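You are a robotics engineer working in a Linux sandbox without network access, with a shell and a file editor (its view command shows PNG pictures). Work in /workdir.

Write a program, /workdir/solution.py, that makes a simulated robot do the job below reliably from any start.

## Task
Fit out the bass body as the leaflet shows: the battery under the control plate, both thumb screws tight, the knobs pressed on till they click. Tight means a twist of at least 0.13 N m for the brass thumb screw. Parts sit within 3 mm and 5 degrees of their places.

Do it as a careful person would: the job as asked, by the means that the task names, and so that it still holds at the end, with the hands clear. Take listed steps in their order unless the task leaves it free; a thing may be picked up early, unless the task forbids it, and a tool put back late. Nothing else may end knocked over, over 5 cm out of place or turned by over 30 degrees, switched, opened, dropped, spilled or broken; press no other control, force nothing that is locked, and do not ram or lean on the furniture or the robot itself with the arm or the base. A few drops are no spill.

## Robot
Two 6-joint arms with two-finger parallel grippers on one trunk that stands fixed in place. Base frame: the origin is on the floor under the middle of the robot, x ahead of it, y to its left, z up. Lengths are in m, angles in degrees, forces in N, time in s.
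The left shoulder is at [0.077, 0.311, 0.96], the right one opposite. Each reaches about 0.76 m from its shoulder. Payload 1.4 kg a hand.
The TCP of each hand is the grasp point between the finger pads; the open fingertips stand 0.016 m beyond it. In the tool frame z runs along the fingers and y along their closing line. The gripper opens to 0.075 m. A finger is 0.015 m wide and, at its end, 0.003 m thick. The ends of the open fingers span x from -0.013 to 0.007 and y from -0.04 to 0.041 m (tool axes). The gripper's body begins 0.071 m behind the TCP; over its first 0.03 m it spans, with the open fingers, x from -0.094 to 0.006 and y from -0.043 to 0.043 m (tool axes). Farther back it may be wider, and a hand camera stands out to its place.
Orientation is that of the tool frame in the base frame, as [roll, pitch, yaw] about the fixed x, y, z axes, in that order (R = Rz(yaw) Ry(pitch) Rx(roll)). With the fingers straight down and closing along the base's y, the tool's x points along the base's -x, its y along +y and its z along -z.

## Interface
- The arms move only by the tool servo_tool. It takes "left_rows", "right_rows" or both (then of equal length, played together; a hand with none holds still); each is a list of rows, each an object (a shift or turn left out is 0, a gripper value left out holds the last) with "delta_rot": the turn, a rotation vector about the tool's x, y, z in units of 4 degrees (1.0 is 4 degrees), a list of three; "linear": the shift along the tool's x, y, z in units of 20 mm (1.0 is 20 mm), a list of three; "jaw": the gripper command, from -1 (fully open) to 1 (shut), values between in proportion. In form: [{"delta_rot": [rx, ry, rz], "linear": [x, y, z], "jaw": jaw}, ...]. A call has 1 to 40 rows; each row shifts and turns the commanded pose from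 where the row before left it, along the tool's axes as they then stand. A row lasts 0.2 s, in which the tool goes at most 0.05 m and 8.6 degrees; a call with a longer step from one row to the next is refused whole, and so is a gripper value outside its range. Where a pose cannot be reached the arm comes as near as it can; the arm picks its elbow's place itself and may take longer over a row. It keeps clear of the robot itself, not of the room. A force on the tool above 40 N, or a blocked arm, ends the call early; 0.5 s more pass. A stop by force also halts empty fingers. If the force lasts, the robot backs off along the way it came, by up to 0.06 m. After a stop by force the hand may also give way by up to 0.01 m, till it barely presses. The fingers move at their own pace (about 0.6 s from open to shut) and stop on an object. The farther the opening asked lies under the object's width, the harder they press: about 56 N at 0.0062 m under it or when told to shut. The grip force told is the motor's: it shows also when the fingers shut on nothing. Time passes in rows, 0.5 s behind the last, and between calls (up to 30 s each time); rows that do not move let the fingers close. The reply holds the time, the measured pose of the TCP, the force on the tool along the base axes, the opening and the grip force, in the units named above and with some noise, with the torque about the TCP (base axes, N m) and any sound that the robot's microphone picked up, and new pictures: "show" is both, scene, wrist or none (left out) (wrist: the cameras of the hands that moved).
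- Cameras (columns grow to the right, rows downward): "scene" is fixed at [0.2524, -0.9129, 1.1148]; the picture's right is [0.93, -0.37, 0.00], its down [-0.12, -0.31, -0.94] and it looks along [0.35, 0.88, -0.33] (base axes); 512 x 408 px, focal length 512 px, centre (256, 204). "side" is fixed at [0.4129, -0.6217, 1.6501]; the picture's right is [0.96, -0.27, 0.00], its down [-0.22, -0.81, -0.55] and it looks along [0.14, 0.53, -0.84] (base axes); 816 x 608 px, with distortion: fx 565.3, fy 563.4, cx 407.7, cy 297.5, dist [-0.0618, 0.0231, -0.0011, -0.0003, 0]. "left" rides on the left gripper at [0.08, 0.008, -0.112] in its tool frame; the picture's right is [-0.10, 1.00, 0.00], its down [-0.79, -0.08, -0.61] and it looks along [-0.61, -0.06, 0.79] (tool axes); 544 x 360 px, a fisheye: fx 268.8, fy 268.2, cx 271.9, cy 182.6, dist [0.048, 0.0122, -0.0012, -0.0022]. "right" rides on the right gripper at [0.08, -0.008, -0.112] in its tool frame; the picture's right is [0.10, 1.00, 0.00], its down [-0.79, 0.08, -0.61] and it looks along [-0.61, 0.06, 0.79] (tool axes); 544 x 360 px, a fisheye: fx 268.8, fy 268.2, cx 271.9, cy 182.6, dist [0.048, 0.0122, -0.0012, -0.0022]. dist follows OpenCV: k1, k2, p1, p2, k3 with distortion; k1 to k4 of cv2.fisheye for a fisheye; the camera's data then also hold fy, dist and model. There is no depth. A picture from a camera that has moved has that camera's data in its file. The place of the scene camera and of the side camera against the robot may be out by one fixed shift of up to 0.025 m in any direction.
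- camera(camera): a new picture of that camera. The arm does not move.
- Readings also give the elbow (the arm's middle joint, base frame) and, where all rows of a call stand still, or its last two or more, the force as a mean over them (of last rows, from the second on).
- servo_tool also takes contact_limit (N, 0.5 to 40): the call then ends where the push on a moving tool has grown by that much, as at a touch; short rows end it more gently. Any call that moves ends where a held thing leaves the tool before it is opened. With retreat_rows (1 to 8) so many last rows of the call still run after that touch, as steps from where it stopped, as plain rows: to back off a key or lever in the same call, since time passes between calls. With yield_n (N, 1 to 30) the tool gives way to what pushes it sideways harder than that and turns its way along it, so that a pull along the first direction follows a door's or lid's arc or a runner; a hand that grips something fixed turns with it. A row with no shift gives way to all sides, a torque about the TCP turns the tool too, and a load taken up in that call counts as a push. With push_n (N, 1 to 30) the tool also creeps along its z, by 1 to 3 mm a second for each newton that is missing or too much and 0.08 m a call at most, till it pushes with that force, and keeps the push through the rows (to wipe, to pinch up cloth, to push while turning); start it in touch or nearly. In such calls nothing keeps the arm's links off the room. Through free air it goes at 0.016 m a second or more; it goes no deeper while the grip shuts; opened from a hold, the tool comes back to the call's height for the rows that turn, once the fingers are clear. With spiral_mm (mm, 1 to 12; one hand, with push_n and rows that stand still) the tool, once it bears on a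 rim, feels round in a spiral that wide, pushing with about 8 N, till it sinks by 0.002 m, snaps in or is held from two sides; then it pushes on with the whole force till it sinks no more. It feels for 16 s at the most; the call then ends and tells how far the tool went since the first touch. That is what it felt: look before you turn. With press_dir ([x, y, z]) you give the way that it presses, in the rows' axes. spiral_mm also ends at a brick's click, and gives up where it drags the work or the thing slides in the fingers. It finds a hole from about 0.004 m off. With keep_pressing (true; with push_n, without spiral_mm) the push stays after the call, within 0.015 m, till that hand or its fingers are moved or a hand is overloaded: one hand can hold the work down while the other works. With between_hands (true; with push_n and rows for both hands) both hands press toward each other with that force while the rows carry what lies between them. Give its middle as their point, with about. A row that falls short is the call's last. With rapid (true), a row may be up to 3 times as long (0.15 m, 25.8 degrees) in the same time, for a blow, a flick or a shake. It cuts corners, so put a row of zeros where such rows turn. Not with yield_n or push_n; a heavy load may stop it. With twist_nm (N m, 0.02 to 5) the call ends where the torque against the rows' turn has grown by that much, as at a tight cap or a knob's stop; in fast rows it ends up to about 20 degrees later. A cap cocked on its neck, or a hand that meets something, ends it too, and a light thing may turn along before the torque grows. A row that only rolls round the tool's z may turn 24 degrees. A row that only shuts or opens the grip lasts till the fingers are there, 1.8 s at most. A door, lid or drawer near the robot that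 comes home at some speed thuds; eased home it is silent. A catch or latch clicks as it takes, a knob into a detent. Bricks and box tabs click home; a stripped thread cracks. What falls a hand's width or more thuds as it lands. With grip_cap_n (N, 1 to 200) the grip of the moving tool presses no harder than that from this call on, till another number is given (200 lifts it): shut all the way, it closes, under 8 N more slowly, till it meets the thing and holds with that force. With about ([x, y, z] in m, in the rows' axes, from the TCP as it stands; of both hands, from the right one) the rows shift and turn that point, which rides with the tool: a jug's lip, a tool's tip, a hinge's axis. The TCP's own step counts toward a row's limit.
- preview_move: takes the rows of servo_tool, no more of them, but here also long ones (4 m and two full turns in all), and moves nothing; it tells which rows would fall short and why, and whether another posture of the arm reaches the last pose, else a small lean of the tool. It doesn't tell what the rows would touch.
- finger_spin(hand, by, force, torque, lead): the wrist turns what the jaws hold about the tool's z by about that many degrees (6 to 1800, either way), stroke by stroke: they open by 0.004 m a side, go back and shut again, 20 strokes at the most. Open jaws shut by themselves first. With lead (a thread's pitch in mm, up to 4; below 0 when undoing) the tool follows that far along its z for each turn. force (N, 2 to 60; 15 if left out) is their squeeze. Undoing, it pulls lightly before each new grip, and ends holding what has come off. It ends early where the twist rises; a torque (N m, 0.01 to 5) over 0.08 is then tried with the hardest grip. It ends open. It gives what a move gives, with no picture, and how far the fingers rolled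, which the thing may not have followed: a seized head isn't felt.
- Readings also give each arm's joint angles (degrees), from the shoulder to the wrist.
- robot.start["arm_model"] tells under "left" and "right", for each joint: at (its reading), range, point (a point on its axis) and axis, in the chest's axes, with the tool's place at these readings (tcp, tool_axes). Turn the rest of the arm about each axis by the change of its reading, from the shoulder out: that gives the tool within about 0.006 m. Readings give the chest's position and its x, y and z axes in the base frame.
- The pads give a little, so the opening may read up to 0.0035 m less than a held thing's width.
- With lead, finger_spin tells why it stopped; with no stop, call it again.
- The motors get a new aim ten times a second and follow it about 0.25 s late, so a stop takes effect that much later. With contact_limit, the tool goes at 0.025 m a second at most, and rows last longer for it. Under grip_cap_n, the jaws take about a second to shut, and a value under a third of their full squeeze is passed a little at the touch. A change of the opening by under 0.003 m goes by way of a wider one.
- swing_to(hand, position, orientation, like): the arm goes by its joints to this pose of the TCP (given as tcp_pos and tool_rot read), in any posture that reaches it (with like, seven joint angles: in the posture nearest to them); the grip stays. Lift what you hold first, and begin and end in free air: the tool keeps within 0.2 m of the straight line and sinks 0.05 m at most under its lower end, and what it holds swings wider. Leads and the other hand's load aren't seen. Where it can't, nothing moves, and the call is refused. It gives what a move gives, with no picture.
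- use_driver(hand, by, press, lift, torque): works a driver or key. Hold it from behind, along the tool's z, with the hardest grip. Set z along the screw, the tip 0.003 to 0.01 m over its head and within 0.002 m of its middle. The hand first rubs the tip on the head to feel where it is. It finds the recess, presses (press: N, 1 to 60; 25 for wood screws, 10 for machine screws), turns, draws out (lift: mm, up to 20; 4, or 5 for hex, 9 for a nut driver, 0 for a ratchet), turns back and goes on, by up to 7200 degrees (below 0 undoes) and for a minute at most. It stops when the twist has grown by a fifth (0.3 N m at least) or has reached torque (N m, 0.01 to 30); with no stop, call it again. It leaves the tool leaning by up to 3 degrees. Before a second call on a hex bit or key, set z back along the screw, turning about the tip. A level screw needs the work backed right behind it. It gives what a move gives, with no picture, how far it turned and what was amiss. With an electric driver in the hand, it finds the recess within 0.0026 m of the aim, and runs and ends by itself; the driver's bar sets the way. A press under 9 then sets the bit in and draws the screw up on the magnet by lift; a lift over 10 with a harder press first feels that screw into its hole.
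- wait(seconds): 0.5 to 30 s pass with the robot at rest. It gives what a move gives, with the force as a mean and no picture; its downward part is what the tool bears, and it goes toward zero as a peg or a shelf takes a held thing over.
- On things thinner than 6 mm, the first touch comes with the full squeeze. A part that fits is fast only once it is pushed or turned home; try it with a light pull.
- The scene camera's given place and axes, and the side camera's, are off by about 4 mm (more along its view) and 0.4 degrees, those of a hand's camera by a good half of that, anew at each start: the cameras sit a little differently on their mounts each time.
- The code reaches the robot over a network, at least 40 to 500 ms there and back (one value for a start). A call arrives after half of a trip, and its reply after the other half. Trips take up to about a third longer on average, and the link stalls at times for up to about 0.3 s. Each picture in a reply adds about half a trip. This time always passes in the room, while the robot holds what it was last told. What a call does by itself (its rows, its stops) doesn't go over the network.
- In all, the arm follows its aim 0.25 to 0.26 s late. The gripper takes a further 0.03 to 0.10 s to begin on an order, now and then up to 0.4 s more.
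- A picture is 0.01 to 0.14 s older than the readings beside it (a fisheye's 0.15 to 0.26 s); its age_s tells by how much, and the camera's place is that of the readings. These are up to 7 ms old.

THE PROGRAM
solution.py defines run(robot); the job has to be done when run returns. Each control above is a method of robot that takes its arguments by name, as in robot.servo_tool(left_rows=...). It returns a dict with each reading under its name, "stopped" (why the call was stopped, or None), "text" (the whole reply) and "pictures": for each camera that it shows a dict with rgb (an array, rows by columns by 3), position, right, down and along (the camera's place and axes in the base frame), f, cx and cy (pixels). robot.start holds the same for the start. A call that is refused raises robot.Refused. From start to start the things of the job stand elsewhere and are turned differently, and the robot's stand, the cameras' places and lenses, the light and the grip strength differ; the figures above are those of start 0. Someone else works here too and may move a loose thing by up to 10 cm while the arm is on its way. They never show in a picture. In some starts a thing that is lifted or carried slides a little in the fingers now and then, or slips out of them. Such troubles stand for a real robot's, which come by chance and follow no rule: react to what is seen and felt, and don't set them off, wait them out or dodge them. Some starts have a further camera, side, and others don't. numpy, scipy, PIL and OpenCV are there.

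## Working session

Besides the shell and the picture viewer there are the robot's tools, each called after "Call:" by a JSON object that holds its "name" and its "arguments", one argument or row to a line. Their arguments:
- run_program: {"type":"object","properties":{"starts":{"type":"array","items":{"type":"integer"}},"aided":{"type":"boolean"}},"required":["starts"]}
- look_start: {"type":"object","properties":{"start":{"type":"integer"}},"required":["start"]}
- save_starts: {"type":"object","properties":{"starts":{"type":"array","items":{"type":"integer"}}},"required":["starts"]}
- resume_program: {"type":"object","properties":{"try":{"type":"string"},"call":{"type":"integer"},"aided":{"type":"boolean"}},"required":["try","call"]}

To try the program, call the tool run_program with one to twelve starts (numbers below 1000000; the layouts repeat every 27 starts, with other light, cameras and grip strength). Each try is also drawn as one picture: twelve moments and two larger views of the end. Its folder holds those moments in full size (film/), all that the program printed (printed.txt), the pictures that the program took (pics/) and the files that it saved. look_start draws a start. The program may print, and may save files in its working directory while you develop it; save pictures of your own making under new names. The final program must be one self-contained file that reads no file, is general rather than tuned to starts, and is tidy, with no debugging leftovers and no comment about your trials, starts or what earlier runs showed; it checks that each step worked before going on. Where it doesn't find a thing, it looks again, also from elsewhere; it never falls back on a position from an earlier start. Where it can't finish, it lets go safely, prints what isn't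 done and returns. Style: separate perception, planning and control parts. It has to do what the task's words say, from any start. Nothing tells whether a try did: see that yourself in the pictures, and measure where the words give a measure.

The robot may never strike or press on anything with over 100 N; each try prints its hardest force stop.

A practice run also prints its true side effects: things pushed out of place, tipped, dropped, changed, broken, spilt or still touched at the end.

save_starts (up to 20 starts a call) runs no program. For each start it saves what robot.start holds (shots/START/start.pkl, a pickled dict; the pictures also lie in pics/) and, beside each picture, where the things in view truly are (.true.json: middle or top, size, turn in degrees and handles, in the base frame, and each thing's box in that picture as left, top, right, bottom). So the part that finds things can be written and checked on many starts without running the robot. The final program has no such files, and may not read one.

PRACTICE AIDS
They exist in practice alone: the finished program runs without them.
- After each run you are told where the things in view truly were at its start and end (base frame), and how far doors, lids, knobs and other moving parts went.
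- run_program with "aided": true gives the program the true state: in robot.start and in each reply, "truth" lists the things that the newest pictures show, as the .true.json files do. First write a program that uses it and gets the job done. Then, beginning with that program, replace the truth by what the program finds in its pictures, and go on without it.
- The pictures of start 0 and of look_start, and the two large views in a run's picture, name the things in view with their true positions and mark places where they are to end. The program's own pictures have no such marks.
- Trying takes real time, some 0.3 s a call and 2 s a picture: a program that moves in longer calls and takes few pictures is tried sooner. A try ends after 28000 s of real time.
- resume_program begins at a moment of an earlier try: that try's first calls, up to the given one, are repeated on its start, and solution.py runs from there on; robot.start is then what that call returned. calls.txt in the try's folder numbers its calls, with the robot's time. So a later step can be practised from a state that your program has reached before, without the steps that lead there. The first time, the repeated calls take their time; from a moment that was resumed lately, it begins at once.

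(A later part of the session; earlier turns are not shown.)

```bash
cd /workdir && cat src/35_calibration.py; cat dev/rec.py dev/trace.py dev/right.py dev/rp.py dev/ev.py dev/st.py; cat tt
```

```text
# ======================================================================================================
# Perception: the body, the trays, and the calibration of the arms against them
# ======================================================================================================

class Grid:
    """Square cells over the work area; rows go along y and columns along x."""

    def __init__(self, cell, low=(0.0, -0.8), high=(1.0, 0.8)):
        self.cell, self.low = cell, np.array(low)
        self.xy = np.stack(np.meshgrid(*(np.arange(a, b, cell) for a, b in zip(low, high))), -1)
        self.shape = self.xy.shape[:2]

    def at_height(self, height):
        return np.dstack([self.xy, np.broadcast_to(height, self.shape)])

    def fill(self, image, loop, value):
        return cv2.fillPoly(image, [np.int32((loop[:, :2] - self.low) / self.cell * 8)], value, shift=3)

    def mask(self, loops):
        image = np.zeros(self.shape, np.uint8)
        for loop in loops:
            self.fill(image, loop, 1)
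        return image

    def look_up(self, image, points):
        cells = np.int32((points[..., :2] - self.low) / self.cell + 0.5)
        return image[np.clip(cells[..., 1], 0, self.shape[0] - 1), np.clip(cells[..., 0], 0, self.shape[1] - 1)]


def warmth(rgb):
    return (rgb[..., 0] - rgb[..., 2]) / (rgb[..., 0] + rgb[..., 2] + 15)


def trace_sides(rectangle, spacing, inset):
    """A contour along a rectangle's sides, short of its corners, with the warmer colour outside."""
    contour = trace(rectangle, spacing) + np.eye(7)[6]
    return contour[norm(contour[:, None, :3] - rectangle).min(1) > inset]


class Fixture:
    """A large thing that stays where it is.  Its place is x, y and yaw."""

    height, place, found = TABLE, np.zeros(3), False
    PATTERN_GRID = Grid(0.004, (-0.26, -0.26), (0.261, 0.261))
    SEARCH_GRID = Grid(0.004, (-0.1, -0.8), (1.15, 0.8))

    @property
    def pose(self):
        return level_pose(*self.place[:2], self.height, self.place[2])

    def search(self, view):
        """The place at which the fixture's pattern best matches the picture, seen as from above."""
        pixels = view.project(self.SEARCH_GRID.at_height(self.height))
        feature = self.feature(sample(view.rgb, pixels)) * sample(view.clear, pixels, cv2.INTER_NEAREST)
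        matches = []
        for yaw in self.yaws:
            pattern = cv2.GaussianBlur(np.float32(self.pattern(turn(Z, yaw))), (0, 0), 1)
            _, score, _, corner = cv2.minMaxLoc(cv2.matchTemplate(np.float32(feature), pattern, cv2.TM_CCORR))
            matches.append((score, *(self.SEARCH_GRID.xy[corner[::-1]] - self.PATTERN_GRID.low), yaw))
        return max(matches)[1:]


class Body(Fixture):
    height, yaws = BODY_TOP, range(-180, 180, 4)
    RIMS = np.vstack([trace_sides(rim, 0.004, 0.003) for rim in POCKETS + [CAVITY]])

    def contour(self, eye):
        return self.RIMS

    def feature(self, rgb):
        return np.clip((warmth(rgb) - 0.35) * 8, -1, 1)

    def pattern(self, pose):
        whole = self.PATTERN_GRID.mask([apply(pose, BODY_OUTLINE)])
        holes = self.PATTERN_GRID.mask([apply(pose, rim) for rim in POCKETS + [CAVITY, BRIDGE]])
        return cv2.erode(whole, disc(8)) - 3.0 * holes - 0.7 * (cv2.dilate(whole, disc(4)) - cv2.erode(whole, disc(2)))


class Tray(Fixture):
    yaws = range(-90, 90, 3)
    FELT, RIM = 0.005, 0.011

    def __init__(self, length, width, blocks=()):
        self.inside, self.outside, self.blocks = oblong(length - 7, width - 7), oblong(length + 7, width + 7), blocks
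        self.relief = [self.outside + self.RIM * Z, self.inside + self.FELT * Z, *blocks]
        self.middle = trace_sides(oblong(length, width), 0.009, 0.012)

    def contour(self, eye):
        """The inner and outer edge of the moulded rim; which line of it shows depends on the side it is seen from."""
        points, tangents = self.middle[:, :3], self.middle[:, 3:6]
        outward = np.cross(tangents, Z)
        slope = (dot(eye - points, outward) / eye[2])[:, None]
        grazed = unit(outward - slope * Z)
        inner = np.where(slope > 0, 10.2 * Z - 1.14 * grazed, 5.4 * Z - 2.65 * grazed) - 1.96 * outward
        outer = np.where(slope > 0, 7.8 * Z + 1.19 * grazed, 10.2 * Z + 1.14 * grazed) + 1.96 * outward
        return np.c_[np.r_[points + MM * inner, points + MM * outer], np.r_[tangents, -tangents], np.ones(2 * len(points))]

    def feature(self, rgb):
        ridge = cv2.morphologyEx(rgb[..., 0] - rgb[..., 2], cv2.MORPH_TOPHAT, disc(3))
        return np.clip(ridge / (rgb[..., 0] + 25) * 8, 0, 1)

    def pattern(self, pose):
        rim = self.PATTERN_GRID.mask([apply(pose, self.outside)]) - self.PATTERN_GRID.mask([apply(pose, self.inside)])
        return rim - cv2.GaussianBlur(np.float32(rim), (0, 0), 3)


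class Calibration:
    """A Kalman filter over both arms' errors and the places of the fixtures."""

    def __init__(self, models, fixtures):
        self.models, self.fixtures = models, fixtures
        size = ArmModel.ERROR_MEAN.size
        self.state = np.r_[np.tile(ArmModel.ERROR_MEAN.ravel(), len(models)), np.zeros(3 * len(fixtures))]
        self.root = np.diag(np.r_[np.tile(ArmModel.ERROR_SPREAD.ravel(), len(models)), np.zeros(3 * len(fixtures))])
        self.span = {hand: slice(size * n, size * (n + 1)) for n, hand in enumerate(models)}
        self.span.update({fixture: slice(2 * size + 3 * n, 2 * size + 3 * n + 3) for n, fixture in enumerate(fixtures)})
        for hand, model in models.items():
            model.errors = self.state[self.span[hand]].reshape(-1, 6)
        for fixture in fixtures:
            fixture.place = self.state[self.span[fixture]]

    def loosen(self, owner, spread):
        noise = np.zeros((len(self.state), np.size(spread)))
        noise[self.span[owner]] = np.diag(np.ravel(spread))
        self.root = np.linalg.qr(np.c_[self.root, noise].T, mode="r").T

    def note_travel(self, hand, degrees):
        """Forgets the slack of the joints that have moved."""
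        keep = np.ones_like(ArmModel.ERROR_MEAN)
        keep[ArmModel.SLACK] = 0.9 * np.exp(-np.abs(degrees) / (1, 10, 10, 10, 10, 10))
        self.state[self.span[hand]] *= keep.ravel()
        self.root[self.span[hand]] *= keep.reshape(-1, 1)
        self.loosen(hand, np.sqrt(1 - keep ** 2) * ArmModel.ERROR_SPREAD + 0.01 * ArmModel.ERROR_SPREAD)

    def camera_rates(self, hand, joints, mount):
        """The camera's twist for a unit of each entry of the state."""
        model, rates = self.models[hand], np.zeros((6, len(self.state)))
        pose = model.true_pose(joints) @ mount
        varied = model.true_pose(joints, model.errors + 1e-5 * np.eye(model.errors.size).reshape(-1, 6, 6)) @ mount
        rates[:, self.span[hand]] = np.transpose([twist_between(pose, other) for other in varied]) / 1e-5
        return rates

    def anchor(self, fixture, view, camera_rates):
        """Puts a fixture where the picture shows it: unsure by as much as the camera's pose, and a little more."""
        fixture.place[:] = fixture.search(view)
        ray = fixture.pose[:3, 3] - view.eye
        moves = camera_rates[:3] + np.cross(camera_rates[3:].T, ray).T
        level = moves[:2] - np.outer(ray[:2] / ray[2], moves[2])
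        self.root[self.span[fixture]] = np.r_[level, np.degrees(camera_rates[5:])] @ self.root
        self.loosen(fixture, (0.005, 0.005, 2.5))

    def update(self, view, hand, joints, mount, fixtures, clear, newcomer=None):
        """Corrects the state and the view's pose by one picture.

        The fixtures' edges are looked for in the mask clear.  Returned is, for each, how many of its points were in
        view and how many of them on an edge.  A newcomer is first searched for; if the picture then doesn't bear it
        out, all stays as it was."""
        before = self.state.copy(), self.root.copy(), view.pose
        camera_rates = self.camera_rates(hand, joints, mount)
        if newcomer:
            self.anchor(newcomer, view, camera_rates)
        start, counts = self.state.copy(), {}

        def settle(values):
            self.state[:] = start + self.root @ values
            view.pose = self.models[hand].true_pose(joints) @ mount

        def observe(values, reach):
            settle(values)
            profiles, all_rates = [], []
            for fixture in fixtures:
                contour = carry_contour(fixture.pose, fixture.contour(apply(invert(fixture.pose), view.eye)))
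                seen, strength, rates = view.edges(contour, reach, clear)
                rows = -twist_rates(contour[seen, :3], rates, view.eye) @ camera_rates
                own = twist_rates(contour[seen, :3], rates, fixture.pose[:3, 3])
                rows[:, self.span[fixture]] = own[:, (0, 1, 5)] * (1, 1, np.radians(1))
                counts[fixture] = len(rows)
                profiles.append(strength)
                all_rates.append(rows @ self.root)
            return np.vstack(profiles), np.vstack(all_rates)

        values, root, on_edge = align(observe, len(self.state))
        settle(values)
        self.root = self.root @ root
        shares = np.split(on_edge, np.cumsum(list(counts.values())))
        support = {fixture: (len(share), share.sum()) for fixture, share in zip(counts, shares)}
        if newcomer:
            in_view, agreeing = support[newcomer]
            newcomer.found = agreeing > max(0.65 * in_view, 0.52 * len(newcomer.contour(Z)))
            if not newcomer.found:
                self.state[:], self.root, view.pose = before
        return support


def measure_mount(view, gap):
    """The camera's pose in the tool's frame, from the fingers in a picture whose view has the nominal one."""
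    contour = np.array([np.r_[a + share * (b - a), unit(b - a), 0] for line in FINGER_LINES
                        for side in both_fingers(line, gap) for a, b in zip(side, side[1:])
                        for share in (0.1, 0.3, 0.5, 0.7, 0.9)])
    nominal, spread = view.pose, np.array([0.0022, 0.0018, 0.0022, 0.003, 0.003, 0.003])

    def observe(values, reach):
        view.pose = nudge(nominal, values * spread)
        seen, strength, rates = view.edges(contour, reach, view.clear)
        return strength, -twist_rates(contour[seen, :3], rates, view.eye) * spread

    return nudge(nominal, align(observe, 6)[0] * spread)
import pickle,time,os,json,sys,traceback
np.set_printoptions(suppress=True,precision=1,linewidth=200)
START=int(os.getcwd().split('start')[-1].split('/')[0].split('_')[0]) if 'start' in os.getcwd() else -1
LIMIT=3500
class Rec:
    def __init__(s,r): s.r=r; s.start=r.start; s.Refused=r.Refused; s.f=open('log.pk','wb'); s.n=0; s.t0=time.time(); s.t=open('trace.txt','w'); s.dump('start',{},r.start)
    def dump(s,name,kw,rep):
        d=dict(rep); d['pictures']={h:dict(p,rgb=cv2.imencode('.png',np.asarray(p['rgb']))[1]) for h,p in (rep.get('pictures') or {}).items() if h in HANDS}
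        pickle.dump((name,kw,d),s.f); s.f.flush()
    def __getattr__(s,name):
        def call(**kw):
            if time.time()-s.t0>LIMIT or os.path.exists('/workdir/STOP'): raise RuntimeError('dev time limit')
            rep=getattr(s.r,name)(**kw); s.n+=1; s.dump(name,kw,rep)
            odd={k:v for k,v in rep.items() if v is not None and not any(k.endswith(e) for e in('time','tcp_pos','tool_rot','wrist_force','wrist_torque','finger_gap','grip_force','joint angles','elbow','chest position','chest axes','text','pictures','truth','mean force','z of','heard0','stops so far'))}
            if odd: say('   !',name,odd)
            return rep
        return call
def say(*a): print(REC.n,*a,file=REC.t,flush=True)
def record(robot):
    global REC; REC=Rec(robot); return REC
def mmdeg(t): return np.r_[t[:3]*1000,np.degrees(t[3:])]
cv2.setNumThreads(1)
NAME={'saddle':SADDLE,'cream':CREAM_PICKUP,'long':LONG_PICKUP,'rest':THUMB_REST,'battery':BATTERY,'plate':PLATE,'screw':SCREW,'knob':KNOB}
SHORT={v:k for k,v in NAME.items()}; CUR={}
_print=print
def print(*a,**k):
    if not k: say('PRINT',*a)
    if k or 'fitted' not in str(a[0]) or 'All' in str(a[0]): _print(*a,**k)
def after(owner,name):
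    def deco(f):
        old=getattr(owner,name) if owner else globals()[name]
        def new(*a,**k):
            r=old(*a,**k)
            try: f(r,*a,**k)
            except Exception: say('TRACEERR',traceback.format_exc()[-300:])
            return r
        setattr(owner,name,new) if owner else globals().__setitem__(name,new)
    return deco
def before(owner,name):
    def deco(f):
        old=getattr(owner,name)
        def new(*a,**k): f(*a,**k); return old(*a,**k)
        setattr(owner,name,new)
    return deco
def true(kind,pose):
    a=CUR.get('arm'); T=(a.reply.get('truth') or []) if a else []; W=CUR['W']
    for t in T:
        if 'body' in t['name']: CUR['body']=t['centre']
    c=[t for t in T if SHORT[kind] in t['name']]
    if not c or 'body' not in CUR: return ''
    off=(apply(W.body.pose,BODY_MIDDLE)-CUR['body'])*(1,1,0); t=min(c,key=lambda t:norm(t['centre']+off-pose[:3,3]))
    return 'TRUE %s yaw%+d tilt%d z%.3f'%((t['centre']+off-pose[:3,3])*1000,wrap(t['yaw']-yaw_of(pose),kind.period or 360),t['tilt'],t['centre'][2])
def pdesc(p): return '%s(%d,%d,%d y%d t%d s%.2f)'%(SHORT[p.kind],*(p.pose[:3,3]*1000),yaw_of(p.pose),tilt_of(p.pose),p.score)
def tdesc(a,T): J=a.model.rough_joints(T); return 'r%.2f t%d j6:%d m%d'%(a.model.span(T[:3,3]),round((180-tilt_of(T))*np.sign(-T[2,0])),J[5],a.model.margin(J))
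@after(Calibration,'update')
def _(r,*a,**k): CUR['sup']=' '.join('%d/%d'%x[::-1] for x in r.values())
@after(Arm,'look')
def _(v,a):
    CUR['arm']=a; CUR['W']=W=a.world; say('look',a.hand[0],CUR.get('sup'))
    with open('views.pk','ab') as f: pickle.dump(dict(n=REC.n,hand=a.hand,pose=v.pose,state=W.calibration.state.copy(),root=np.float32(W.calibration.root),found=[x.found for x in W.calibration.fixtures],parts=[(SHORT[p.kind],p.pose,p.score,p.seat) for p in W.parts],held=a.part and (SHORT[a.part.kind],a.hold),tool=a.pose,bare=np.packbits(W.bare),mishaps=W.mishaps),f)
@after(Job,'survey')
def _(r,j,h): say('SURVEY',h,r,j.world.body.place*(1000,1000,1),j.world.trays[h].place*(1000,1000,1),*map(pdesc,[p for p in j.world.parts if p.kind.side==h]))
@before(Job,'inspect')
def _(j,p): say('== inspect',pdesc(p))
@after(Job,'inspect')
def _(r,j,p): say('found',pdesc(r),true(r.kind,r.pose))
@before(Worker,'pick')
def _(a,p,t): say('PICK',SHORT[p.kind],a.hand[0],'seat',t.seat,'pinch'*t.pinch,'w%d'%(t.width*1000),tdesc(a,p.pose@t.grasp),'>',tdesc(a,t.target@t.grasp),apply(t.grasp,FINGERTIPS)*1000,t.target[:3,3]*1000)
@after(Worker,'pick')
def _(r,a,p,t): say('gripped %.1f'%(a.gap*1000),a.reply[a.hand+'_grip_force'])
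@before(World,'confirm')
def _(W,p,v): CUR['pose']=p.pose
@after(World,'confirm')
def _(r,W,p,v): say('confirm',r,np.round(likeness(p.kind,p.pose,v),2).tolist(),mmdeg(twist_between(CUR['pose'],p.pose)),true(p.kind,p.pose))
@after(Arm,'descend')
def _(r,a,*x,**k): say(' descend',-mmdeg(r)[:3],'trim',mmdeg(a.trim)[:3])
@after(Arm,'move')
def _(r,a,goal,speed=.04):
    if speed<.03: say(' push',-mmdeg(r)[:3],a.reply[a.hand+'_wrist_force'],'gap%.1f'%(a.gap*1000))
@after(Arm,'follow')
def _(r,a,p):
    if a.gap<.025: say(' stroke',len(p),a.reply[a.hand+'_wrist_force'],'z%.1f'%((a.pose[2,3]-p[-1][2,3])*1000),'gap%.1f'%(a.gap*1000),a.reply[a.hand+'_wrist_torque'][2],a.reply[a.hand+'_grip_force'])
@after(None,'better_fit')
def _(r,kind,pose,views,usual,unusual,margin=0):
    f=[fit_part(kind,pose,views,x) for x in (usual,unusual)]
    say(' seatfit' if len(views)==1 else ' fit',SHORT[kind],'STRAYED'*int(r[1]),*['%.2f/%.2f %s'%(*likeness(kind,x,views[-1])[::-1],mmdeg(twist_between(pose,x))) for x in f],true(kind,r[0]))
@before(Worker,'sight_hold')
def _(a,e): CUR['e']=e
@after(Worker,'sight_hold')
def _(r,a,e): say(' hold',mmdeg(twist_between(a.pose@e,a.pose@a.hold)),true(a.part.kind,a.pose@a.hold))
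@after(Pecks,'went_in')
def _(r,p,o,h): say(' PECK',o[:2]*1000,'%.1f'%(h*1000),r)
@after(World,'sight_plate')
def _(r,W,v):
    for p in W.seated(PLATE): say(' plate',mmdeg(twist_between(W.seat_pose(PLATE,0),p.pose))[[0,1,5]],np.round(likeness(PLATE,p.pose,v),2).tolist())
_run=run
def run(robot):
    robot=record(robot); t0=time.time()
    try: _run(robot)
    except Exception: say('CRASH',traceback.format_exc()); _print(traceback.format_exc()[-120:])
    _print(REC.n,'calls, cpu %d s, wall %d s'%(time.process_time(),time.time()-t0))
_fa=Job.fit_all
Job.fit_all=lambda j,k:_fa(j,k) if k in (BATTERY,PLATE,SCREW,KNOB) else None
"replay helpers: Run(run,start).view(call) -> (W, view, record)"
from fing import *; import sys,os
cv2.setNumThreads(1)
NAME={'saddle':SADDLE,'cream':CREAM_PICKUP,'long':LONG_PICKUP,'rest':THUMB_REST,'battery':BATTERY,'plate':PLATE,'screw':SCREW,'knob':KNOB}
def mmdeg(t): return np.r_[t[:3]*1000,np.degrees(t[3:])]
def stream(f):
    f=open(f,'rb')
    while True:
        p=f.tell()
        try: yield p,pickle.load(f)
        except Exception: return
class Run:
    def __init__(s,run,n):
        s.d=f'/workdir/runs/{run}_start{n}/'; s.n=n
        if not os.path.exists(s.d+'idx.pk'): pickle.dump([p for p,_ in stream(s.d+'log.pk')],open(s.d+'idx.pk','wb'))
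        s.idx=pickle.load(open(s.d+'idx.pk','rb')); s.f=open(s.d+'log.pk','rb'); s.V={r['n']:r for _,r in stream(s.d+'views.pk')}; s.W=World(s.call(0)[2])
    def call(s,k):
        s.f.seek(s.idx[k]); c=pickle.load(s.f)
        for p in c[2]['pictures'].values(): p['rgb']=cv2.imdecode(p['rgb'],1)
        return c
    def view(s,k):
        while k not in s.V: k-=1
        r=dict(s.V[k]); W=s.W; h=r['hand']; rep=r['rep']=s.call(k)[2]; W.calibration.state[:]=r['state']; W.calibration.root=np.float64(r['root'])
        for f,x in zip(W.calibration.fixtures,r['found']): f.found=x
        W.parts=[Part(NAME[a],b,c,d) for a,b,c,d in r['parts']]; W.bare=np.unpackbits(r['bare']).reshape(W.MAP.shape)>0; W.mishaps=r['mishaps']
        r['joints']=W.models[h].read_joints(read_tool(rep,h)); W.calibration.update=lambda *a:None
        v=W.take_in(h,rep['pictures'][h],r['joints'],rep[h+'_finger_gap']); del W.calibration.update
        return W,v,r
def label(im,s): return cv2.putText(np.ascontiguousarray(im),str(s),(3,14),0,.45,(0,255,255),1)
def show(v,things=(),centre=None,half=60,size=300,g=.7,mask=True):
    im=255*(v.rgb/255)**g
    if mask: im=im*(.75+.25*v.clear[...,None])
    if centre is None: k=size/544; o=np.zeros(2); im=cv2.resize(np.uint8(im),None,fx=k,fy=k,interpolation=cv2.INTER_CUBIC)
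    else:
        o=np.round(v.project(centre))-half; k=size/(2*half); im=cv2.resize(cv2.getRectSubPix(np.uint8(im),(2*half,2*half),tuple(o+half-.5)),(size,size),interpolation=cv2.INTER_CUBIC)
    for i,t in enumerate(things):
        P=t if isinstance(t,np.ndarray) else np.vstack(part_lines(t[0],t[1],v.eye))
        col=t[2] if not isinstance(t,np.ndarray) and len(t)>2 else (0,255,0)
        for u in (v.project(P[:,:3])-o+.5)*k-.5: cv2.circle(im,tuple(np.int32(u*16)),12,col,-1,cv2.LINE_AA,4)
    return im
if __name__=='__main__':   # rp.py RUN full|held start:call,call
    ims=[]
    for a in sys.argv[3:]:
        n,c=a.split(':'); R=Run(sys.argv[1],n)
        for k in map(int,c.split(',')):
            W,v,r=R.view(k); T=[(p.kind,p.pose) for p in W.parts]+[carry_contour(f.pose,f.contour(apply(invert(f.pose),v.eye))) for f in W.calibration.fixtures if f.found]
            if r['held']: T.append((NAME[r['held'][0]],r['tool']@r['held'][1],(255,0,255)))
            ims.append(label(show(v,T,size=640)[:360] if sys.argv[2]=='full' else show(v,T,apply(r['tool'],(0,0,.02)),80,440),f'{n}:{r["n"]}'))
    wr('a',grid(ims,3 if sys.argv[2]=='full' else 4))
"ev.py RUN start:call[:before] ... : calls leading up to an event"
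from rp import *
np.set_printoptions(suppress=True,precision=0,linewidth=200)
RS={}
for a in sys.argv[2:]:
    s,k,*b=map(int,a.split(':')); R=RS.setdefault(s,None) or Run(sys.argv[1],s); RS[s]=R; print('--',a)
    for j in range(k-(b[0] if b else 2),k+1):
        name,kw,rep=R.call(j); h=kw.get('hand') or ('left' if 'left_rows' in kw else 'right'); m=R.W.models[h]; T=read_tool(rep,h)
        print(j,name[:5],h[0],len(kw.get(h+'_rows',())),T[:3,3]*1000,m.read_joints(T),'F',np.array(rep[h+'_wrist_force']),'gap%.1f'%(rep[h+'_finger_gap']*1000),rep.get('heard') or '')
from rp import *
np.set_printoptions(suppress=True,precision=1,linewidth=200)
for a in sys.argv[2:]:
    s,lo,hi=map(int,a.split(':')); R=Run(sys.argv[1],s); print('--',s)
    for l in open(R.d+'trace.txt'):
        if (' stroke ' in l or 'left the tool' in l and 'PRINT' in l) and lo<=int(l.split()[0])<=hi:
            k=int(l.split()[0]); W,v,r=R.view(k); h=r['hand']; m=W.models[h]; out=[]
            for j in (k-1,k):
                rep=R.call(j)[2]; T=m.true_pose(m.read_joints(read_tool(rep,h))); c=min((W.seat_pose(SCREW,i)[:3,3] for i in (0,1)),key=lambda c:norm(c-T[:3,3]))
                d=apply(T,FINGERTIPS)-c; y=T[:3,1]; x=unit(np.cross(y,Z)); F=np.array(rep[h+'_wrist_force'])
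                out+=['%5.1f %4.1f z%4.1f'%(d@x*1e3,d@y*1e3,d[2]*1e3),'F%3d%3d%3d'%(F@x,F@y,F[2]),'g%.1f'%(rep[h+'_finger_gap']*1e3),'T%.2f |'%rep[h+'_wrist_torque'][2]]
            print(k,'t%d'%(180-tilt_of(T)),*out)
#!/bin/bash
# tt RUN START [grep pattern] : compact trace
sed -E "s/\"(left|right) joints allow[^]]*\](, )?//; s/'stops so far': '[^']*'//; s/array//; s/  */ /g; s/\[ /[/g" /workdir/runs/$1_start$2/trace.txt | grep -v '{}$' | grep -E "${3:-.}" | cut -c1-${W:-260} | head -c ${N:-6000}
```

```bash
cd /workdir/dev && python st.py 015 13:0:5000 15:0:5000 2>&1 | head -70
```

```text
-- 13
480 t23  -0.7 -0.3 z 5.3 F  0 -2  0 g18.9 T-0.02 |   0.2 -0.3 z 4.8 F  0 -6  0 g18.9 T0.03 |
489 t23  -0.5 -0.4 z 5.3 F  0  3  0 g19.1 T0.02 |   0.8 -0.4 z 5.0 F  0  0  0 g19.1 T0.09 |
503 t23   0.8 -0.2 z 9.6 F  1 -2  0 g18.8 T0.02 |   1.9 -0.4 z 8.3 F -2-14  0 g18.8 T0.09 |
517 t24  -0.3 -0.5 z 5.1 F  0  2  0 g19.0 T-0.02 |   1.7 -0.6 z 4.5 F -3-13  0 g19.0 T0.08 |
526 t23   0.2 -0.7 z 5.1 F  0  0  0 g18.8 T-0.02 |   1.4  0.2 z 5.4 F  1  5  0 g18.8 T0.09 |
535 t23  -0.2 -0.5 z 8.2 F  0 -2  1 g18.8 T-0.02 |   0.6  0.1 z 7.7 F  1  3  0 g18.8 T0.02 |
549 t23  -0.4 -0.2 z 5.1 F -1  3  0 g19.0 T0.00 |   0.4 -0.4 z 4.5 F -3-12  0 g19.0 T0.13 |
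563 t23  -0.4 -0.3 z 6.6 F  0  0  0 g18.6 T-0.02 |   2.3 -0.8 z 5.7 F -3-14  0 g18.6 T0.07 |
577 t23  -0.2  0.1 z 8.9 F -4 11  0 g19.1 T0.03 |   0.1 -0.4 z 8.3 F -3-11  1 g19.1 T0.06 |
591 t23  -0.4 -0.2 z 5.5 F  0  4  0 g18.9 T-0.02 |   0.8 -0.4 z 4.8 F -1 -6  0 g18.9 T0.06 |
605 t23   0.3 -0.5 z10.5 F  1 -2  0 g19.0 T0.03 |   0.7 -0.5 z 9.5 F -1-11 -1 g19.0 T0.09 |
614 t23   0.0 -0.5 z 9.4 F -1  4  0 g18.8 T0.00 |   0.8  0.5 z 9.3 F  3 13  1 g18.9 T0.07 |
623 t23   0.5 -0.3 z 7.1 F  4-11  0 g19.0 T0.05 |   0.2 -0.5 z 5.4 F -3-11  0 g19.0 T0.07 |
632 t24   0.2 -0.4 z 7.3 F  1  0  1 g18.8 T-0.02 |   1.5 -0.4 z 6.4 F  0  0  0 g18.8 T0.05 |
641 t24  -0.1 -0.1 z 5.4 F -1  6  0 g18.5 T-0.06 |   0.4 -0.1 z 5.4 F  1  3  0 g18.5 T0.06 |
650 t23  -0.4 -0.4 z 6.5 F -2  7  0 g18.3 T-0.05 |   0.7 -0.1 z 6.7 F  2  6  0 g18.3 T0.11 |
664 t24  -1.0  0.4 z 5.9 F -1  3  1 g18.6 T0.00 |   4.4 -0.9 z 5.2 F -2-13  0 g18.5 T0.35 |
678 t24  -0.3 -0.1 z 4.7 F -2  7  1 g18.6 T-0.02 |   4.7 -0.2 z 4.9 F  1 -3  0 g18.6 T0.32 |
726 t0   0.4  1.3 z 5.7 F  0  0  0 g18.9 T0.02 |  -2.1 -1.4 z 5.4 F  0  5  1 g18.9 T0.08 |
735 t0   0.3  1.0 z 4.6 F  0  0  0 g19.5 T0.00 |  -0.9 -1.3 z 4.6 F -1  6  0 g19.5 T0.03 |
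744 t0  -0.1  0.8 z 5.7 F  0  0  0 g18.9 T-0.01 |  -3.1 -1.6 z 5.4 F  0  7  0 g18.9 T0.05 |
753 t0  -0.1  1.2 z 6.2 F  0  1  0 g19.0 T0.00 |  -0.8 -1.1 z 6.3 F -2  7  1 g19.0 T0.03 |
762 t0   0.3  0.8 z 6.3 F  1  0  1 g19.1 T0.05 |  -2.9 -1.8 z 5.3 F  0 -4  2 g19.1 T0.09 |
771 t0  -0.5  1.2 z 7.0 F  0  0  0 g19.0 T0.00 |  -1.4 -1.0 z 6.3 F  0  5  1 g19.0 T0.06 |
785 t0  -0.2  1.1 z 6.5 F -1 -4  0 g18.8 T-0.02 |  -1.1 -1.3 z 5.6 F  0  3  1 g18.8 T0.04 |
794 t0   0.3  1.3 z 5.8 F  0  1  0 g19.3 T-0.02 |  -1.1 -1.1 z 5.4 F  0  5  1 g19.3 T0.09 |
803 t0  -0.3  1.0 z 6.8 F  0  0  0 g18.8 T-0.02 |  -0.7 -1.1 z 6.3 F  0  0  2 g18.8 T0.06 |
812 t0  -0.4  1.2 z 6.0 F  0  2  1 g18.7 T0.01 |  -1.6 -1.4 z 6.0 F  0  3  2 g18.6 T-0.02 |
826 t0   0.1  0.9 z 5.9 F  0 -1  0 g18.6 T-0.01 |   2.0 -2.0 z 5.6 F  1 -1  1 g18.6 T0.25 |
835 t0  -0.1  1.0 z 7.7 F  0 -1  0 g18.4 T-0.04 |  -1.3 -1.5 z 7.6 F  1 -1  3 g18.6 T0.23 |
-- 15
703 t0   0.2  0.7 z 6.1 F  0  0  0 g19.0 T0.00 |   3.8 -0.6 z 5.3 F  1 -5  3 g19.0 T0.02 |
712 t0  -0.0  0.8 z 4.7 F  0  1  0 g19.0 T0.02 |   3.3 -0.2 z 4.0 F  0  4  2 g19.0 T0.06 |
721 t0   0.7  0.8 z 3.8 F  0  0  1 g18.8 T0.01 |   4.1 -0.4 z 3.8 F  0  7  0 g18.8 T0.10 |
730 t0   0.5  1.1 z 5.6 F  0  0  0 g18.6 T0.03 |   5.3 -0.4 z 4.9 F  1  1  2 g18.6 T0.09 |
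739 t0  -0.1  0.8 z 4.5 F  0  0  0 g18.8 T-0.03 |   2.9 -0.5 z 4.1 F  0  5  1 g18.8 T0.08 |
748 t1   0.6  0.6 z 5.4 F  0 -1  0 g19.0 T-0.01 |   3.8 -0.5 z 4.8 F  1  2  2 g19.0 T0.08 |
757 t0   0.4  0.9 z 6.2 F  0  2  0 g19.0 T-0.04 |   4.2 -0.5 z 5.0 F  1 -5  2 g19.0 T0.10 |
766 t0  -0.8  1.0 z 6.8 F  0 -1  1 g19.0 T0.00 |   3.9 -0.5 z 5.9 F  0 -1  1 g18.9 T0.05 |
780 t0   0.6  0.9 z 5.2 F  0  0  0 g18.9 T-0.04 |   4.0 -0.6 z 4.8 F  0  3  3 g18.9 T0.04 |
789 t0  -0.1  1.0 z 4.2 F  0  0  0 g18.7 T0.00 |   5.7 -0.1 z 3.4 F  0 -3  3 g18.7 T0.00 |
803 t0  -0.3  0.4 z 6.8 F  0  1  0 g18.7 T0.04 |  -0.0 -0.0 z 6.9 F  0  5  1 g18.8 T0.29 |
812 t0   1.5  0.7 z 4.6 F  0 -1  0 g18.9 T-0.01 |   2.3 -0.2 z 4.3 F  0  5  4 g18.8 T0.22 |
821 t3   0.4  1.1 z 3.8 F -2 -1  0 g18.7 T0.00 |  15.3 -4.4 z 3.6 F  6 -2  1 g0.1 T-0.10 |
```

```bash
cd /workdir && ls runs/015_start13/ runs/015_start13/film | head -40; tail -c 1500 runs/015_start13/printed.txt; ls runs | tail -30
```

```text
runs/015_start13/:
calls.txt
film
film.png
idx.pk
log.pk
printed.txt
solution.py
trace.txt
views.pk

runs/015_start13/film:
00_0s.png
01_55s.png
02_100s.png
03_169s.png
04_283s.png
05_432s.png
06_604s.png
07_790s.png
08_974s.png
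09_1203s.png
10_1488s.png
11_1771s.png
All parts are fitted.
953 calls, cpu 49 s, wall 2789 s
008_start9
009_start14
009_start20
010_start14
010_start20
011_start10
011_start12
011_start2
011_start25
012_start11
012_start17
012_start21
012_start25
013_start10
013_start12
013_start25
014_start10
014_start12
014_start2
014_start25
015_start0
015_start1
015_start13
015_start14
015_start15
015_start20
015_start3
015_start6
015_start7
015_start9
```

```bash
cd /workdir/dev && python st.py 015 7:0:5000 0:0:5000 1:0:5000 6:0:5000 9:0:5000 2>&1 | head -120
```

```text
-- 7
775 t6   0.9 -0.2 z 3.9 F  0  6  0 g20.0 T0.05 |   0.4  2.8 z 4.4 F  0  6  1 g20.0 T0.04 |
789 t6  -0.2 -0.2 z 6.5 F  0 -2  1 g18.9 T0.02 |   1.5  2.4 z 6.6 F -1  6  1 g18.9 T0.03 |
798 t6   0.0 -0.3 z 3.7 F  0 -2  0 g19.5 T-0.02 |  -0.6  2.1 z 4.3 F -1  9  1 g19.5 T0.04 |
812 t6   0.1  0.7 z 8.0 F  0  0  0 g19.8 T0.01 |  -0.4  2.6 z 7.9 F  2 -8  0 g19.8 T0.05 |
826 t6  -0.4  0.4 z 3.6 F  0 -3  0 g19.8 T0.04 |   1.7  3.8 z 4.5 F -3 10  0 g19.8 T0.00 |
840 t5  -0.4 -1.6 z 9.4 F  0 -2  0 g19.1 T-0.02 |   1.6  1.6 z 9.2 F  0 -6  2 g19.1 T0.04 |
854 t6   0.5  0.3 z 5.4 F  0 -3  0 g19.5 T0.01 |   1.5  2.0 z 4.6 F  0 -4  0 g19.2 T0.06 |
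863 t6   0.1  0.5 z 3.3 F  0  0  0 g19.3 T-0.03 |   0.5  2.4 z 4.1 F -2 12  1 g19.4 T0.05 |
877 t6   0.1 -0.3 z 6.5 F  0  0  0 g19.2 T0.03 |   0.9  1.9 z 6.3 F  1 -2  1 g19.2 T0.02 |
886 t6   0.2  0.3 z 4.5 F  0  2  0 g18.7 T0.03 |  -0.2  2.1 z 5.0 F  0  4  2 g18.7 T0.01 |
895 t6   0.4 -0.4 z 7.2 F  0  2  0 g19.6 T0.01 |   0.8  2.6 z 7.9 F -2 12  1 g19.2 T0.09 |
904 t6   0.5  0.9 z 4.0 F  0  0  0 g19.5 T-0.01 |  -0.6  3.3 z 4.5 F -2 10  1 g19.3 T0.06 |
918 t5  -1.4 -0.9 z 9.2 F  1  5  0 g18.7 T0.01 |  -0.6  0.9 z 9.1 F  1 -9  2 g18.7 T0.02 |
927 t6  -0.4 -0.1 z 5.4 F  0  2  0 g18.6 T-0.02 |  -0.4  1.9 z 5.8 F -2  9  1 g18.6 T0.03 |
936 t6  -0.3 -1.6 z 7.7 F  0 -1  0 g18.8 T-0.02 |  -0.7  0.4 z 7.2 F  1 -3  2 g18.8 T0.07 |
945 t5   0.2 -0.1 z 7.5 F  0  2  0 g18.4 T0.01 |  -0.4  1.8 z 7.1 F  2 -8  2 g18.4 T0.09 |
954 t6   0.1 -0.7 z 5.1 F  0  0  0 g18.8 T-0.02 |   0.7  1.3 z 4.4 F  1 -3  1 g18.8 T0.06 |
963 t6   0.0  0.1 z 8.2 F  0  2  0 g19.2 T0.01 |   0.4  3.1 z 7.9 F  0  3  1 g19.3 T0.03 |
1051 t6   0.1 -2.0 z 6.2 F  0 -1  1 g18.8 T-0.03 |  -1.0  1.6 z 6.5 F -1 12  2 g18.8 T0.03 |
1065 t6  -0.2 -1.6 z 8.3 F  0  0  0 g19.0 T-0.02 |   1.7  1.4 z 7.3 F  3-13  1 g19.0 T0.00 |
1074 t6  -0.4 -1.8 z 8.5 F -1 -2  0 g18.7 T0.04 |   0.5  2.1 z 8.1 F -1  3  1 g18.7 T0.05 |
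1088 t6   0.4 -1.0 z 5.4 F  0  2  0 g19.0 T0.03 |   3.0  1.5 z 4.4 F  0 -7  0 g19.0 T0.12 |
1102 t6  -0.1 -1.2 z 4.1 F  0  3  0 g18.5 T0.04 |   0.1  1.3 z 4.1 F  2 -9  1 g18.5 T0.13 |
1111 t6  -0.1 -1.5 z 5.9 F  0  4  0 g19.0 T-0.03 |   0.0  1.6 z 4.9 F  1 -5  2 g19.0 T0.08 |
1120 t6   0.4 -1.6 z 5.3 F  0  1  0 g19.1 T0.05 |  -0.5  1.2 z 4.4 F  0  0  1 g19.1 T0.06 |
1134 t6   1.1 -1.7 z 5.5 F  0  0  0 g18.7 T0.03 |   0.5  1.4 z 4.5 F  0 -2  1 g18.7 T0.05 |
-- 0
927 t29  -0.3 -0.7 z 5.1 F -1  3  0 g18.6 T-0.02 |   1.2  1.0 z 3.9 F -3-12  0 g18.5 T0.08 |
941 t29  -0.6 -0.8 z 8.0 F  0 -3  0 g18.7 T0.01 |   1.8  1.3 z 7.6 F  2  8 -1 g18.7 T0.06 |
950 t30  -0.1 -0.8 z 3.9 F  0  1  0 g19.0 T-0.05 |   1.1  1.0 z 3.4 F -1-10  0 g19.0 T0.04 |
959 t30   0.8 -0.8 z 5.2 F  0 -2  1 g19.0 T-0.03 |   2.1  1.0 z 3.9 F -1 -9  0 g19.0 T0.10 |
973 t29  -0.7 -0.7 z 8.2 F  0 -2  0 g19.0 T-0.01 |   2.3  0.2 z 6.6 F -2-14  0 g19.0 T0.01 |
987 t29   0.3 -0.5 z 8.1 F  0 -2  0 g18.7 T-0.03 |   1.1  1.2 z 7.1 F -1 -9  0 g18.7 T0.03 |
1001 t29  -0.4 -0.8 z 7.0 F  0  4  0 g19.0 T0.00 |   0.7  1.2 z 6.0 F -3-15  0 g19.0 T0.03 |
1010 t30   1.5 -0.5 z 5.9 F  0  0  0 g18.8 T0.05 |   2.2  1.4 z 5.9 F  2  8 -1 g19.0 T0.03 |
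1019 t30   2.3 -0.4 z 7.6 F  1-10  0 g19.4 T0.01 |   2.0  1.3 z 5.9 F -2-15  1 g19.4 T0.09 |
1028 t30   0.8 -0.6 z 4.3 F  0  4  0 g18.6 T0.01 |   2.1  1.4 z 3.4 F  0 -7  0 g18.6 T0.08 |
1042 t29   0.0 -0.8 z 8.9 F -1  4  0 g18.8 T0.00 |   1.0  0.9 z 7.7 F -4-14  0 g18.8 T0.04 |
1051 t29   0.6 -0.4 z 5.4 F  0 -3  0 g18.6 T0.00 |   1.5  1.0 z 5.0 F  0  2  0 g18.6 T0.05 |
1060 t30   0.7 -0.8 z 8.7 F  0 -3  1 g19.1 T0.00 |   1.9  1.0 z 7.3 F -2-13  1 g19.1 T0.09 |
1069 t30   0.9 -0.7 z 7.0 F  2-13  0 g18.6 T0.05 |   1.4  1.1 z 5.2 F -3-12  0 g18.6 T0.11 |
1083 t30   0.7 -0.6 z 8.6 F  0  3 -1 g18.6 T0.00 |   2.0  1.2 z 8.0 F -2-11  0 g18.6 T-0.01 |
1097 t29   0.6 -0.3 z 8.4 F  0 -3  0 g18.6 T-0.03 |  -1.5  1.0 z 7.1 F -3-15  0 g18.7 T0.33 |
1111 t29   0.3 -0.4 z 4.2 F  0 -1  0 g18.7 T0.07 |  -2.6  0.8 z 3.6 F -2 -9  3 g18.7 T0.05 |
1120 t29   0.4 -0.4 z 5.0 F  0 -5  0 g18.7 T0.00 |  -1.9 -0.2 z 3.2 F -6-12 13 g18.6 T0.09 |
1134 t29  -1.2  0.7 z 5.7 F  0  0  1 g18.5 T0.04 |  -5.6 -0.4 z 4.8 F -1 -6  1 g18.5 T0.26 |
1148 t33  -0.8  0.2 z 4.6 F  0  0  0 g18.5 T0.03 |  17.2  3.5 z10.1 F -6 -1  1 g0.0 T-0.01 |
-- 1
658 t0   0.0 -2.5 z 6.2 F  0  0  0 g18.9 T0.07 |   0.2  2.0 z 5.3 F  0  0  2 g18.9 T0.05 |
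667 t0  -0.6 -2.7 z 5.7 F -1 -2  0 g19.1 T0.00 |  -0.1  1.9 z 4.8 F  0  1  2 g19.1 T0.09 |
676 t0  -0.6 -2.6 z 6.2 F  0 -1  0 g19.1 T-0.01 |   0.5  2.2 z 6.0 F  0  5  2 g19.1 T0.12 |
685 t0  -0.4 -2.9 z 6.8 F  0 -1  0 g19.2 T-0.02 |  -1.1  2.0 z 5.7 F  0 -2  3 g19.2 T0.08 |
694 t0  -0.6 -2.0 z 5.4 F  0  2  0 g19.4 T0.01 |   0.1  1.9 z 4.4 F  0 -3  2 g19.4 T0.05 |
703 t0  -0.5 -2.5 z 5.3 F  0  0  0 g19.0 T-0.01 |   0.6  2.0 z 4.2 F  0 -3  2 g19.1 T0.05 |
712 t0  -0.1 -2.2 z 6.3 F  0  1  1 g18.6 T-0.02 |   1.1  2.0 z 5.3 F  0  2  2 g18.6 T0.08 |
721 t0  -0.5 -2.7 z 7.7 F  0 -2  1 g18.7 T-0.05 |   0.1  2.0 z 7.0 F  0  0  4 g18.8 T0.06 |
730 t0   0.1 -2.4 z 4.9 F  0 -1  0 g19.0 T-0.04 |   0.9  1.8 z 4.2 F  0  6  0 g18.9 T0.12 |
739 t0  -0.5 -2.6 z 6.8 F  0  0  0 g18.7 T-0.01 |   0.1  2.2 z 6.3 F -1  4  2 g18.7 T0.06 |
748 t0  -0.6 -2.5 z 7.4 F  0 -1  1 g18.2 T-0.01 |   1.8  1.8 z 6.6 F  0 -2  4 g18.2 T0.25 |
757 t4   0.2 -2.6 z 5.8 F -2 -1  0 g18.8 T0.00 |  20.1 -2.5 z 6.9 F  0  0  1 g0.0 T-0.02 |
-- 6
355 t20 123.1 -224.3 z-15.6 F  2  0  1 g5.2 T0.00 |  70.1 -207.6 z39.6 F -4  0  0 g0.3 T0.04 |
602 t12   0.7  0.4 z 7.3 F  0  0  0 g18.9 T0.03 |  -2.7 -0.0 z 7.0 F  0 -2  1 g18.9 T0.04 |
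611 t11   0.5  0.6 z 6.0 F  1 -3  0 g19.2 T0.04 |  -3.3  0.2 z 5.5 F  0  5  2 g19.2 T0.03 |
625 t11   0.2  0.6 z 5.7 F -1 13  0 g19.2 T-0.08 |  -3.2  0.1 z 5.3 F  0 -7  2 g19.2 T0.05 |
634 t11  -0.3  0.6 z 4.2 F  0 -1  0 g18.9 T0.02 |  -3.9  0.1 z 3.9 F  0 -6  0 g19.0 T0.09 |
643 t11   0.5  0.4 z 4.5 F  0  0  1 g19.0 T0.02 |  -2.6 -0.0 z 4.0 F  0  0  0 g19.1 T0.08 |
652 t12   0.2  0.1 z 5.7 F  1 -7  0 g18.9 T0.00 |  -2.8 -0.0 z 5.0 F  0  3  1 g19.1 T0.06 |
666 t11  -1.2 -0.0 z 6.3 F -1  2  0 g19.3 T-0.01 |  -2.4 -0.0 z 5.4 F -1-14  0 g19.3 T0.02 |
675 t11   0.5  0.4 z 5.4 F  0  2  0 g19.2 T-0.01 |  -2.5 -0.1 z 4.2 F -2-15  0 g19.2 T0.08 |
684 t11   0.5  0.5 z 4.5 F  0 -2  0 g18.9 T0.04 |  -2.0  0.1 z 4.6 F  1 11  0 g18.9 T0.09 |
693 t11   0.8  0.4 z 5.1 F  0  1  0 g19.1 T0.01 |  -3.2 -0.0 z 4.1 F -2-11  1 g19.1 T0.05 |
707 t11   0.1  0.3 z 6.9 F  0  0  0 g18.7 T-0.03 |  -1.7  0.2 z 6.6 F  0  2  1 g19.3 T0.03 |
721 t11  -0.2  0.6 z 4.6 F -1 -1  0 g18.8 T-0.01 |  -2.6 -0.4 z 3.8 F -2-13  0 g18.7 T0.05 |
735 t11  -0.4  0.2 z 5.7 F  0  0  0 g18.8 T-0.01 |  -2.4  0.2 z 5.7 F  1 11  0 g18.5 T0.05 |
744 t11   0.5  0.8 z 4.3 F  0 -2  0 g18.9 T-0.02 |  -5.0 -0.5 z 3.8 F -1-13  0 g18.9 T0.15 |
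753 t12   1.1  0.6 z 4.4 F  0 -2  0 g19.2 T0.01 |  -0.7 -0.5 z 4.0 F  0 -9  0 g19.2 T0.15 |
767 t13  -0.3  0.3 z 5.7 F  0  3  2 g18.4 T0.01 |   2.7  0.3 z 6.0 F  3 11  2 g18.4 T0.24 |
776 t11   0.3  0.5 z 7.7 F  0  0  1 g18.6 T0.02 |  -5.0 -0.0 z 7.5 F -1 -5  2 g18.6 T0.21 |
811 t0  -0.8  0.5 z 5.5 F  0  0  0 g19.0 T-0.04 |  -1.0 -0.7 z 4.6 F  0 -5  2 g19.0 T0.04 |
820 t0   0.2  0.4 z 4.2 F -1  0  0 g18.7 T0.00 |   0.4 -0.7 z 3.7 F  0  1  0 g18.7 T0.05 |
829 t0   0.2  0.5 z 5.9 F  0  0  0 g18.6 T0.01 |   0.8 -0.5 z 5.3 F  0  0  2 g18.6 T0.07 |
838 t0   0.1  0.8 z 6.0 F  1  2  0 g18.8 T0.00 |  -1.1 -0.8 z 5.8 F  0  1  0 g18.8 T0.10 |
847 t0   0.4  0.6 z 7.4 F  0 -1  2 g18.9 T-0.01 |   0.2 -0.5 z 7.2 F  0  2  3 g18.9 T0.04 |
856 t0   0.2  0.4 z 5.9 F  0 -1  1 g18.9 T-0.01 |  -1.0 -1.0 z 4.8 F  1  0  4 g18.9 T0.07 |
865 t0  -1.0  0.8 z 4.8 F  0  0  0 g19.1 T-0.05 |   0.7 -0.2 z 4.0 F  0  2  3 g19.1 T0.06 |
874 t0   0.3  0.5 z 4.2 F -1  0  0 g18.9 T-0.01 |  -0.1 -0.6 z 3.8 F  0  3  1 g18.9 T0.09 |
883 t0   0.9  0.4 z 4.7 F -1  1  0 g18.6 T-0.01 |  -0.5 -1.0 z 3.5 F  0 -4  1 g18.6 T0.06 |
892 t0   0.4  0.6 z 5.4 F  0  2  0 g18.7 T0.01 |   0.4 -0.8 z 5.1 F  1  4  4 g18.7 T0.07 |
901 t0   0.3  0.4 z 7.4 F -1  2  0 g18.5 T0.05 |  -2.0 -0.7 z 7.3 F  0  2  2 g18.4 T0.32 |
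910 t3   0.3  0.7 z 6.1 F  0  0  1 g18.6 T0.03 |  17.5 -0.2 z 3.8 F -1  0  0 g0.0 T-0.05 |
-- 9
440 t0   0.1 -0.6 z 5.7 F  0  1  0 g18.9 T-0.01 |   0.4  1.5 z 4.9 F  0  2  3 g18.9 T0.04 |
449 t0   1.2 -1.0 z 5.5 F  0  0  0 g19.0 T0.00 |   0.9  1.3 z 4.9 F  0  2  0 g19.2 T0.06 |
458 t0   0.5 -0.4 z 6.0 F  1  1  0 g19.0 T-0.02 |   1.0  1.2 z 5.3 F  0  3  2 g19.3 T0.07 |
467 t0   0.4 -1.0 z 6.3 F -1 -1  1 g18.8 T0.01 |  -0.1  1.2 z 5.6 F  0  2  2 g18.8 T0.07 |
476 t0   0.5 -0.7 z 5.4 F -1  0  1 g18.9 T-0.02 |   0.5  1.2 z 4.6 F  0  2  2 g18.9 T0.07 |
485 t0  -0.3 -0.6 z 6.3 F  0  0  0 g19.0 T0.00 |   1.4  1.4 z 5.6 F  0  2  2 g19.0 T0.08 |
494 t0   0.9 -0.6 z 5.8 F  0  2  0 g19.0 T0.04 |   1.2  1.3 z 5.1 F  0  3  1 g19.0 T0.07 |
503 t0  -0.4 -0.6 z 6.9 F  0  0  1 g18.8 T-0.02 |   0.7  1.1 z 6.1 F  0  1  3 g18.8 T0.10 |
512 t0   0.1 -0.9 z 4.5 F  0  1  0 g18.9 T0.00 |   0.2  0.9 z 3.7 F  1 -4  2 g18.9 T0.09 |
521 t0   0.1 -0.6 z 5.9 F  1  1  0 g18.7 T0.02 |   1.9  1.5 z 5.7 F -1  6  2 g18.7 T0.02 |
530 t0   0.4 -1.0 z 6.5 F  0  0  0 g18.7 T0.03 |   1.1  1.7 z 6.3 F  0  3  2 g18.8 T0.24 |
539 t4  -0.6 -0.6 z 5.9 F  0  0  0 g18.9 T0.04 |  18.5 -1.4 z 5.1 F  4  0 -1 g0.0 T-0.07 |
```

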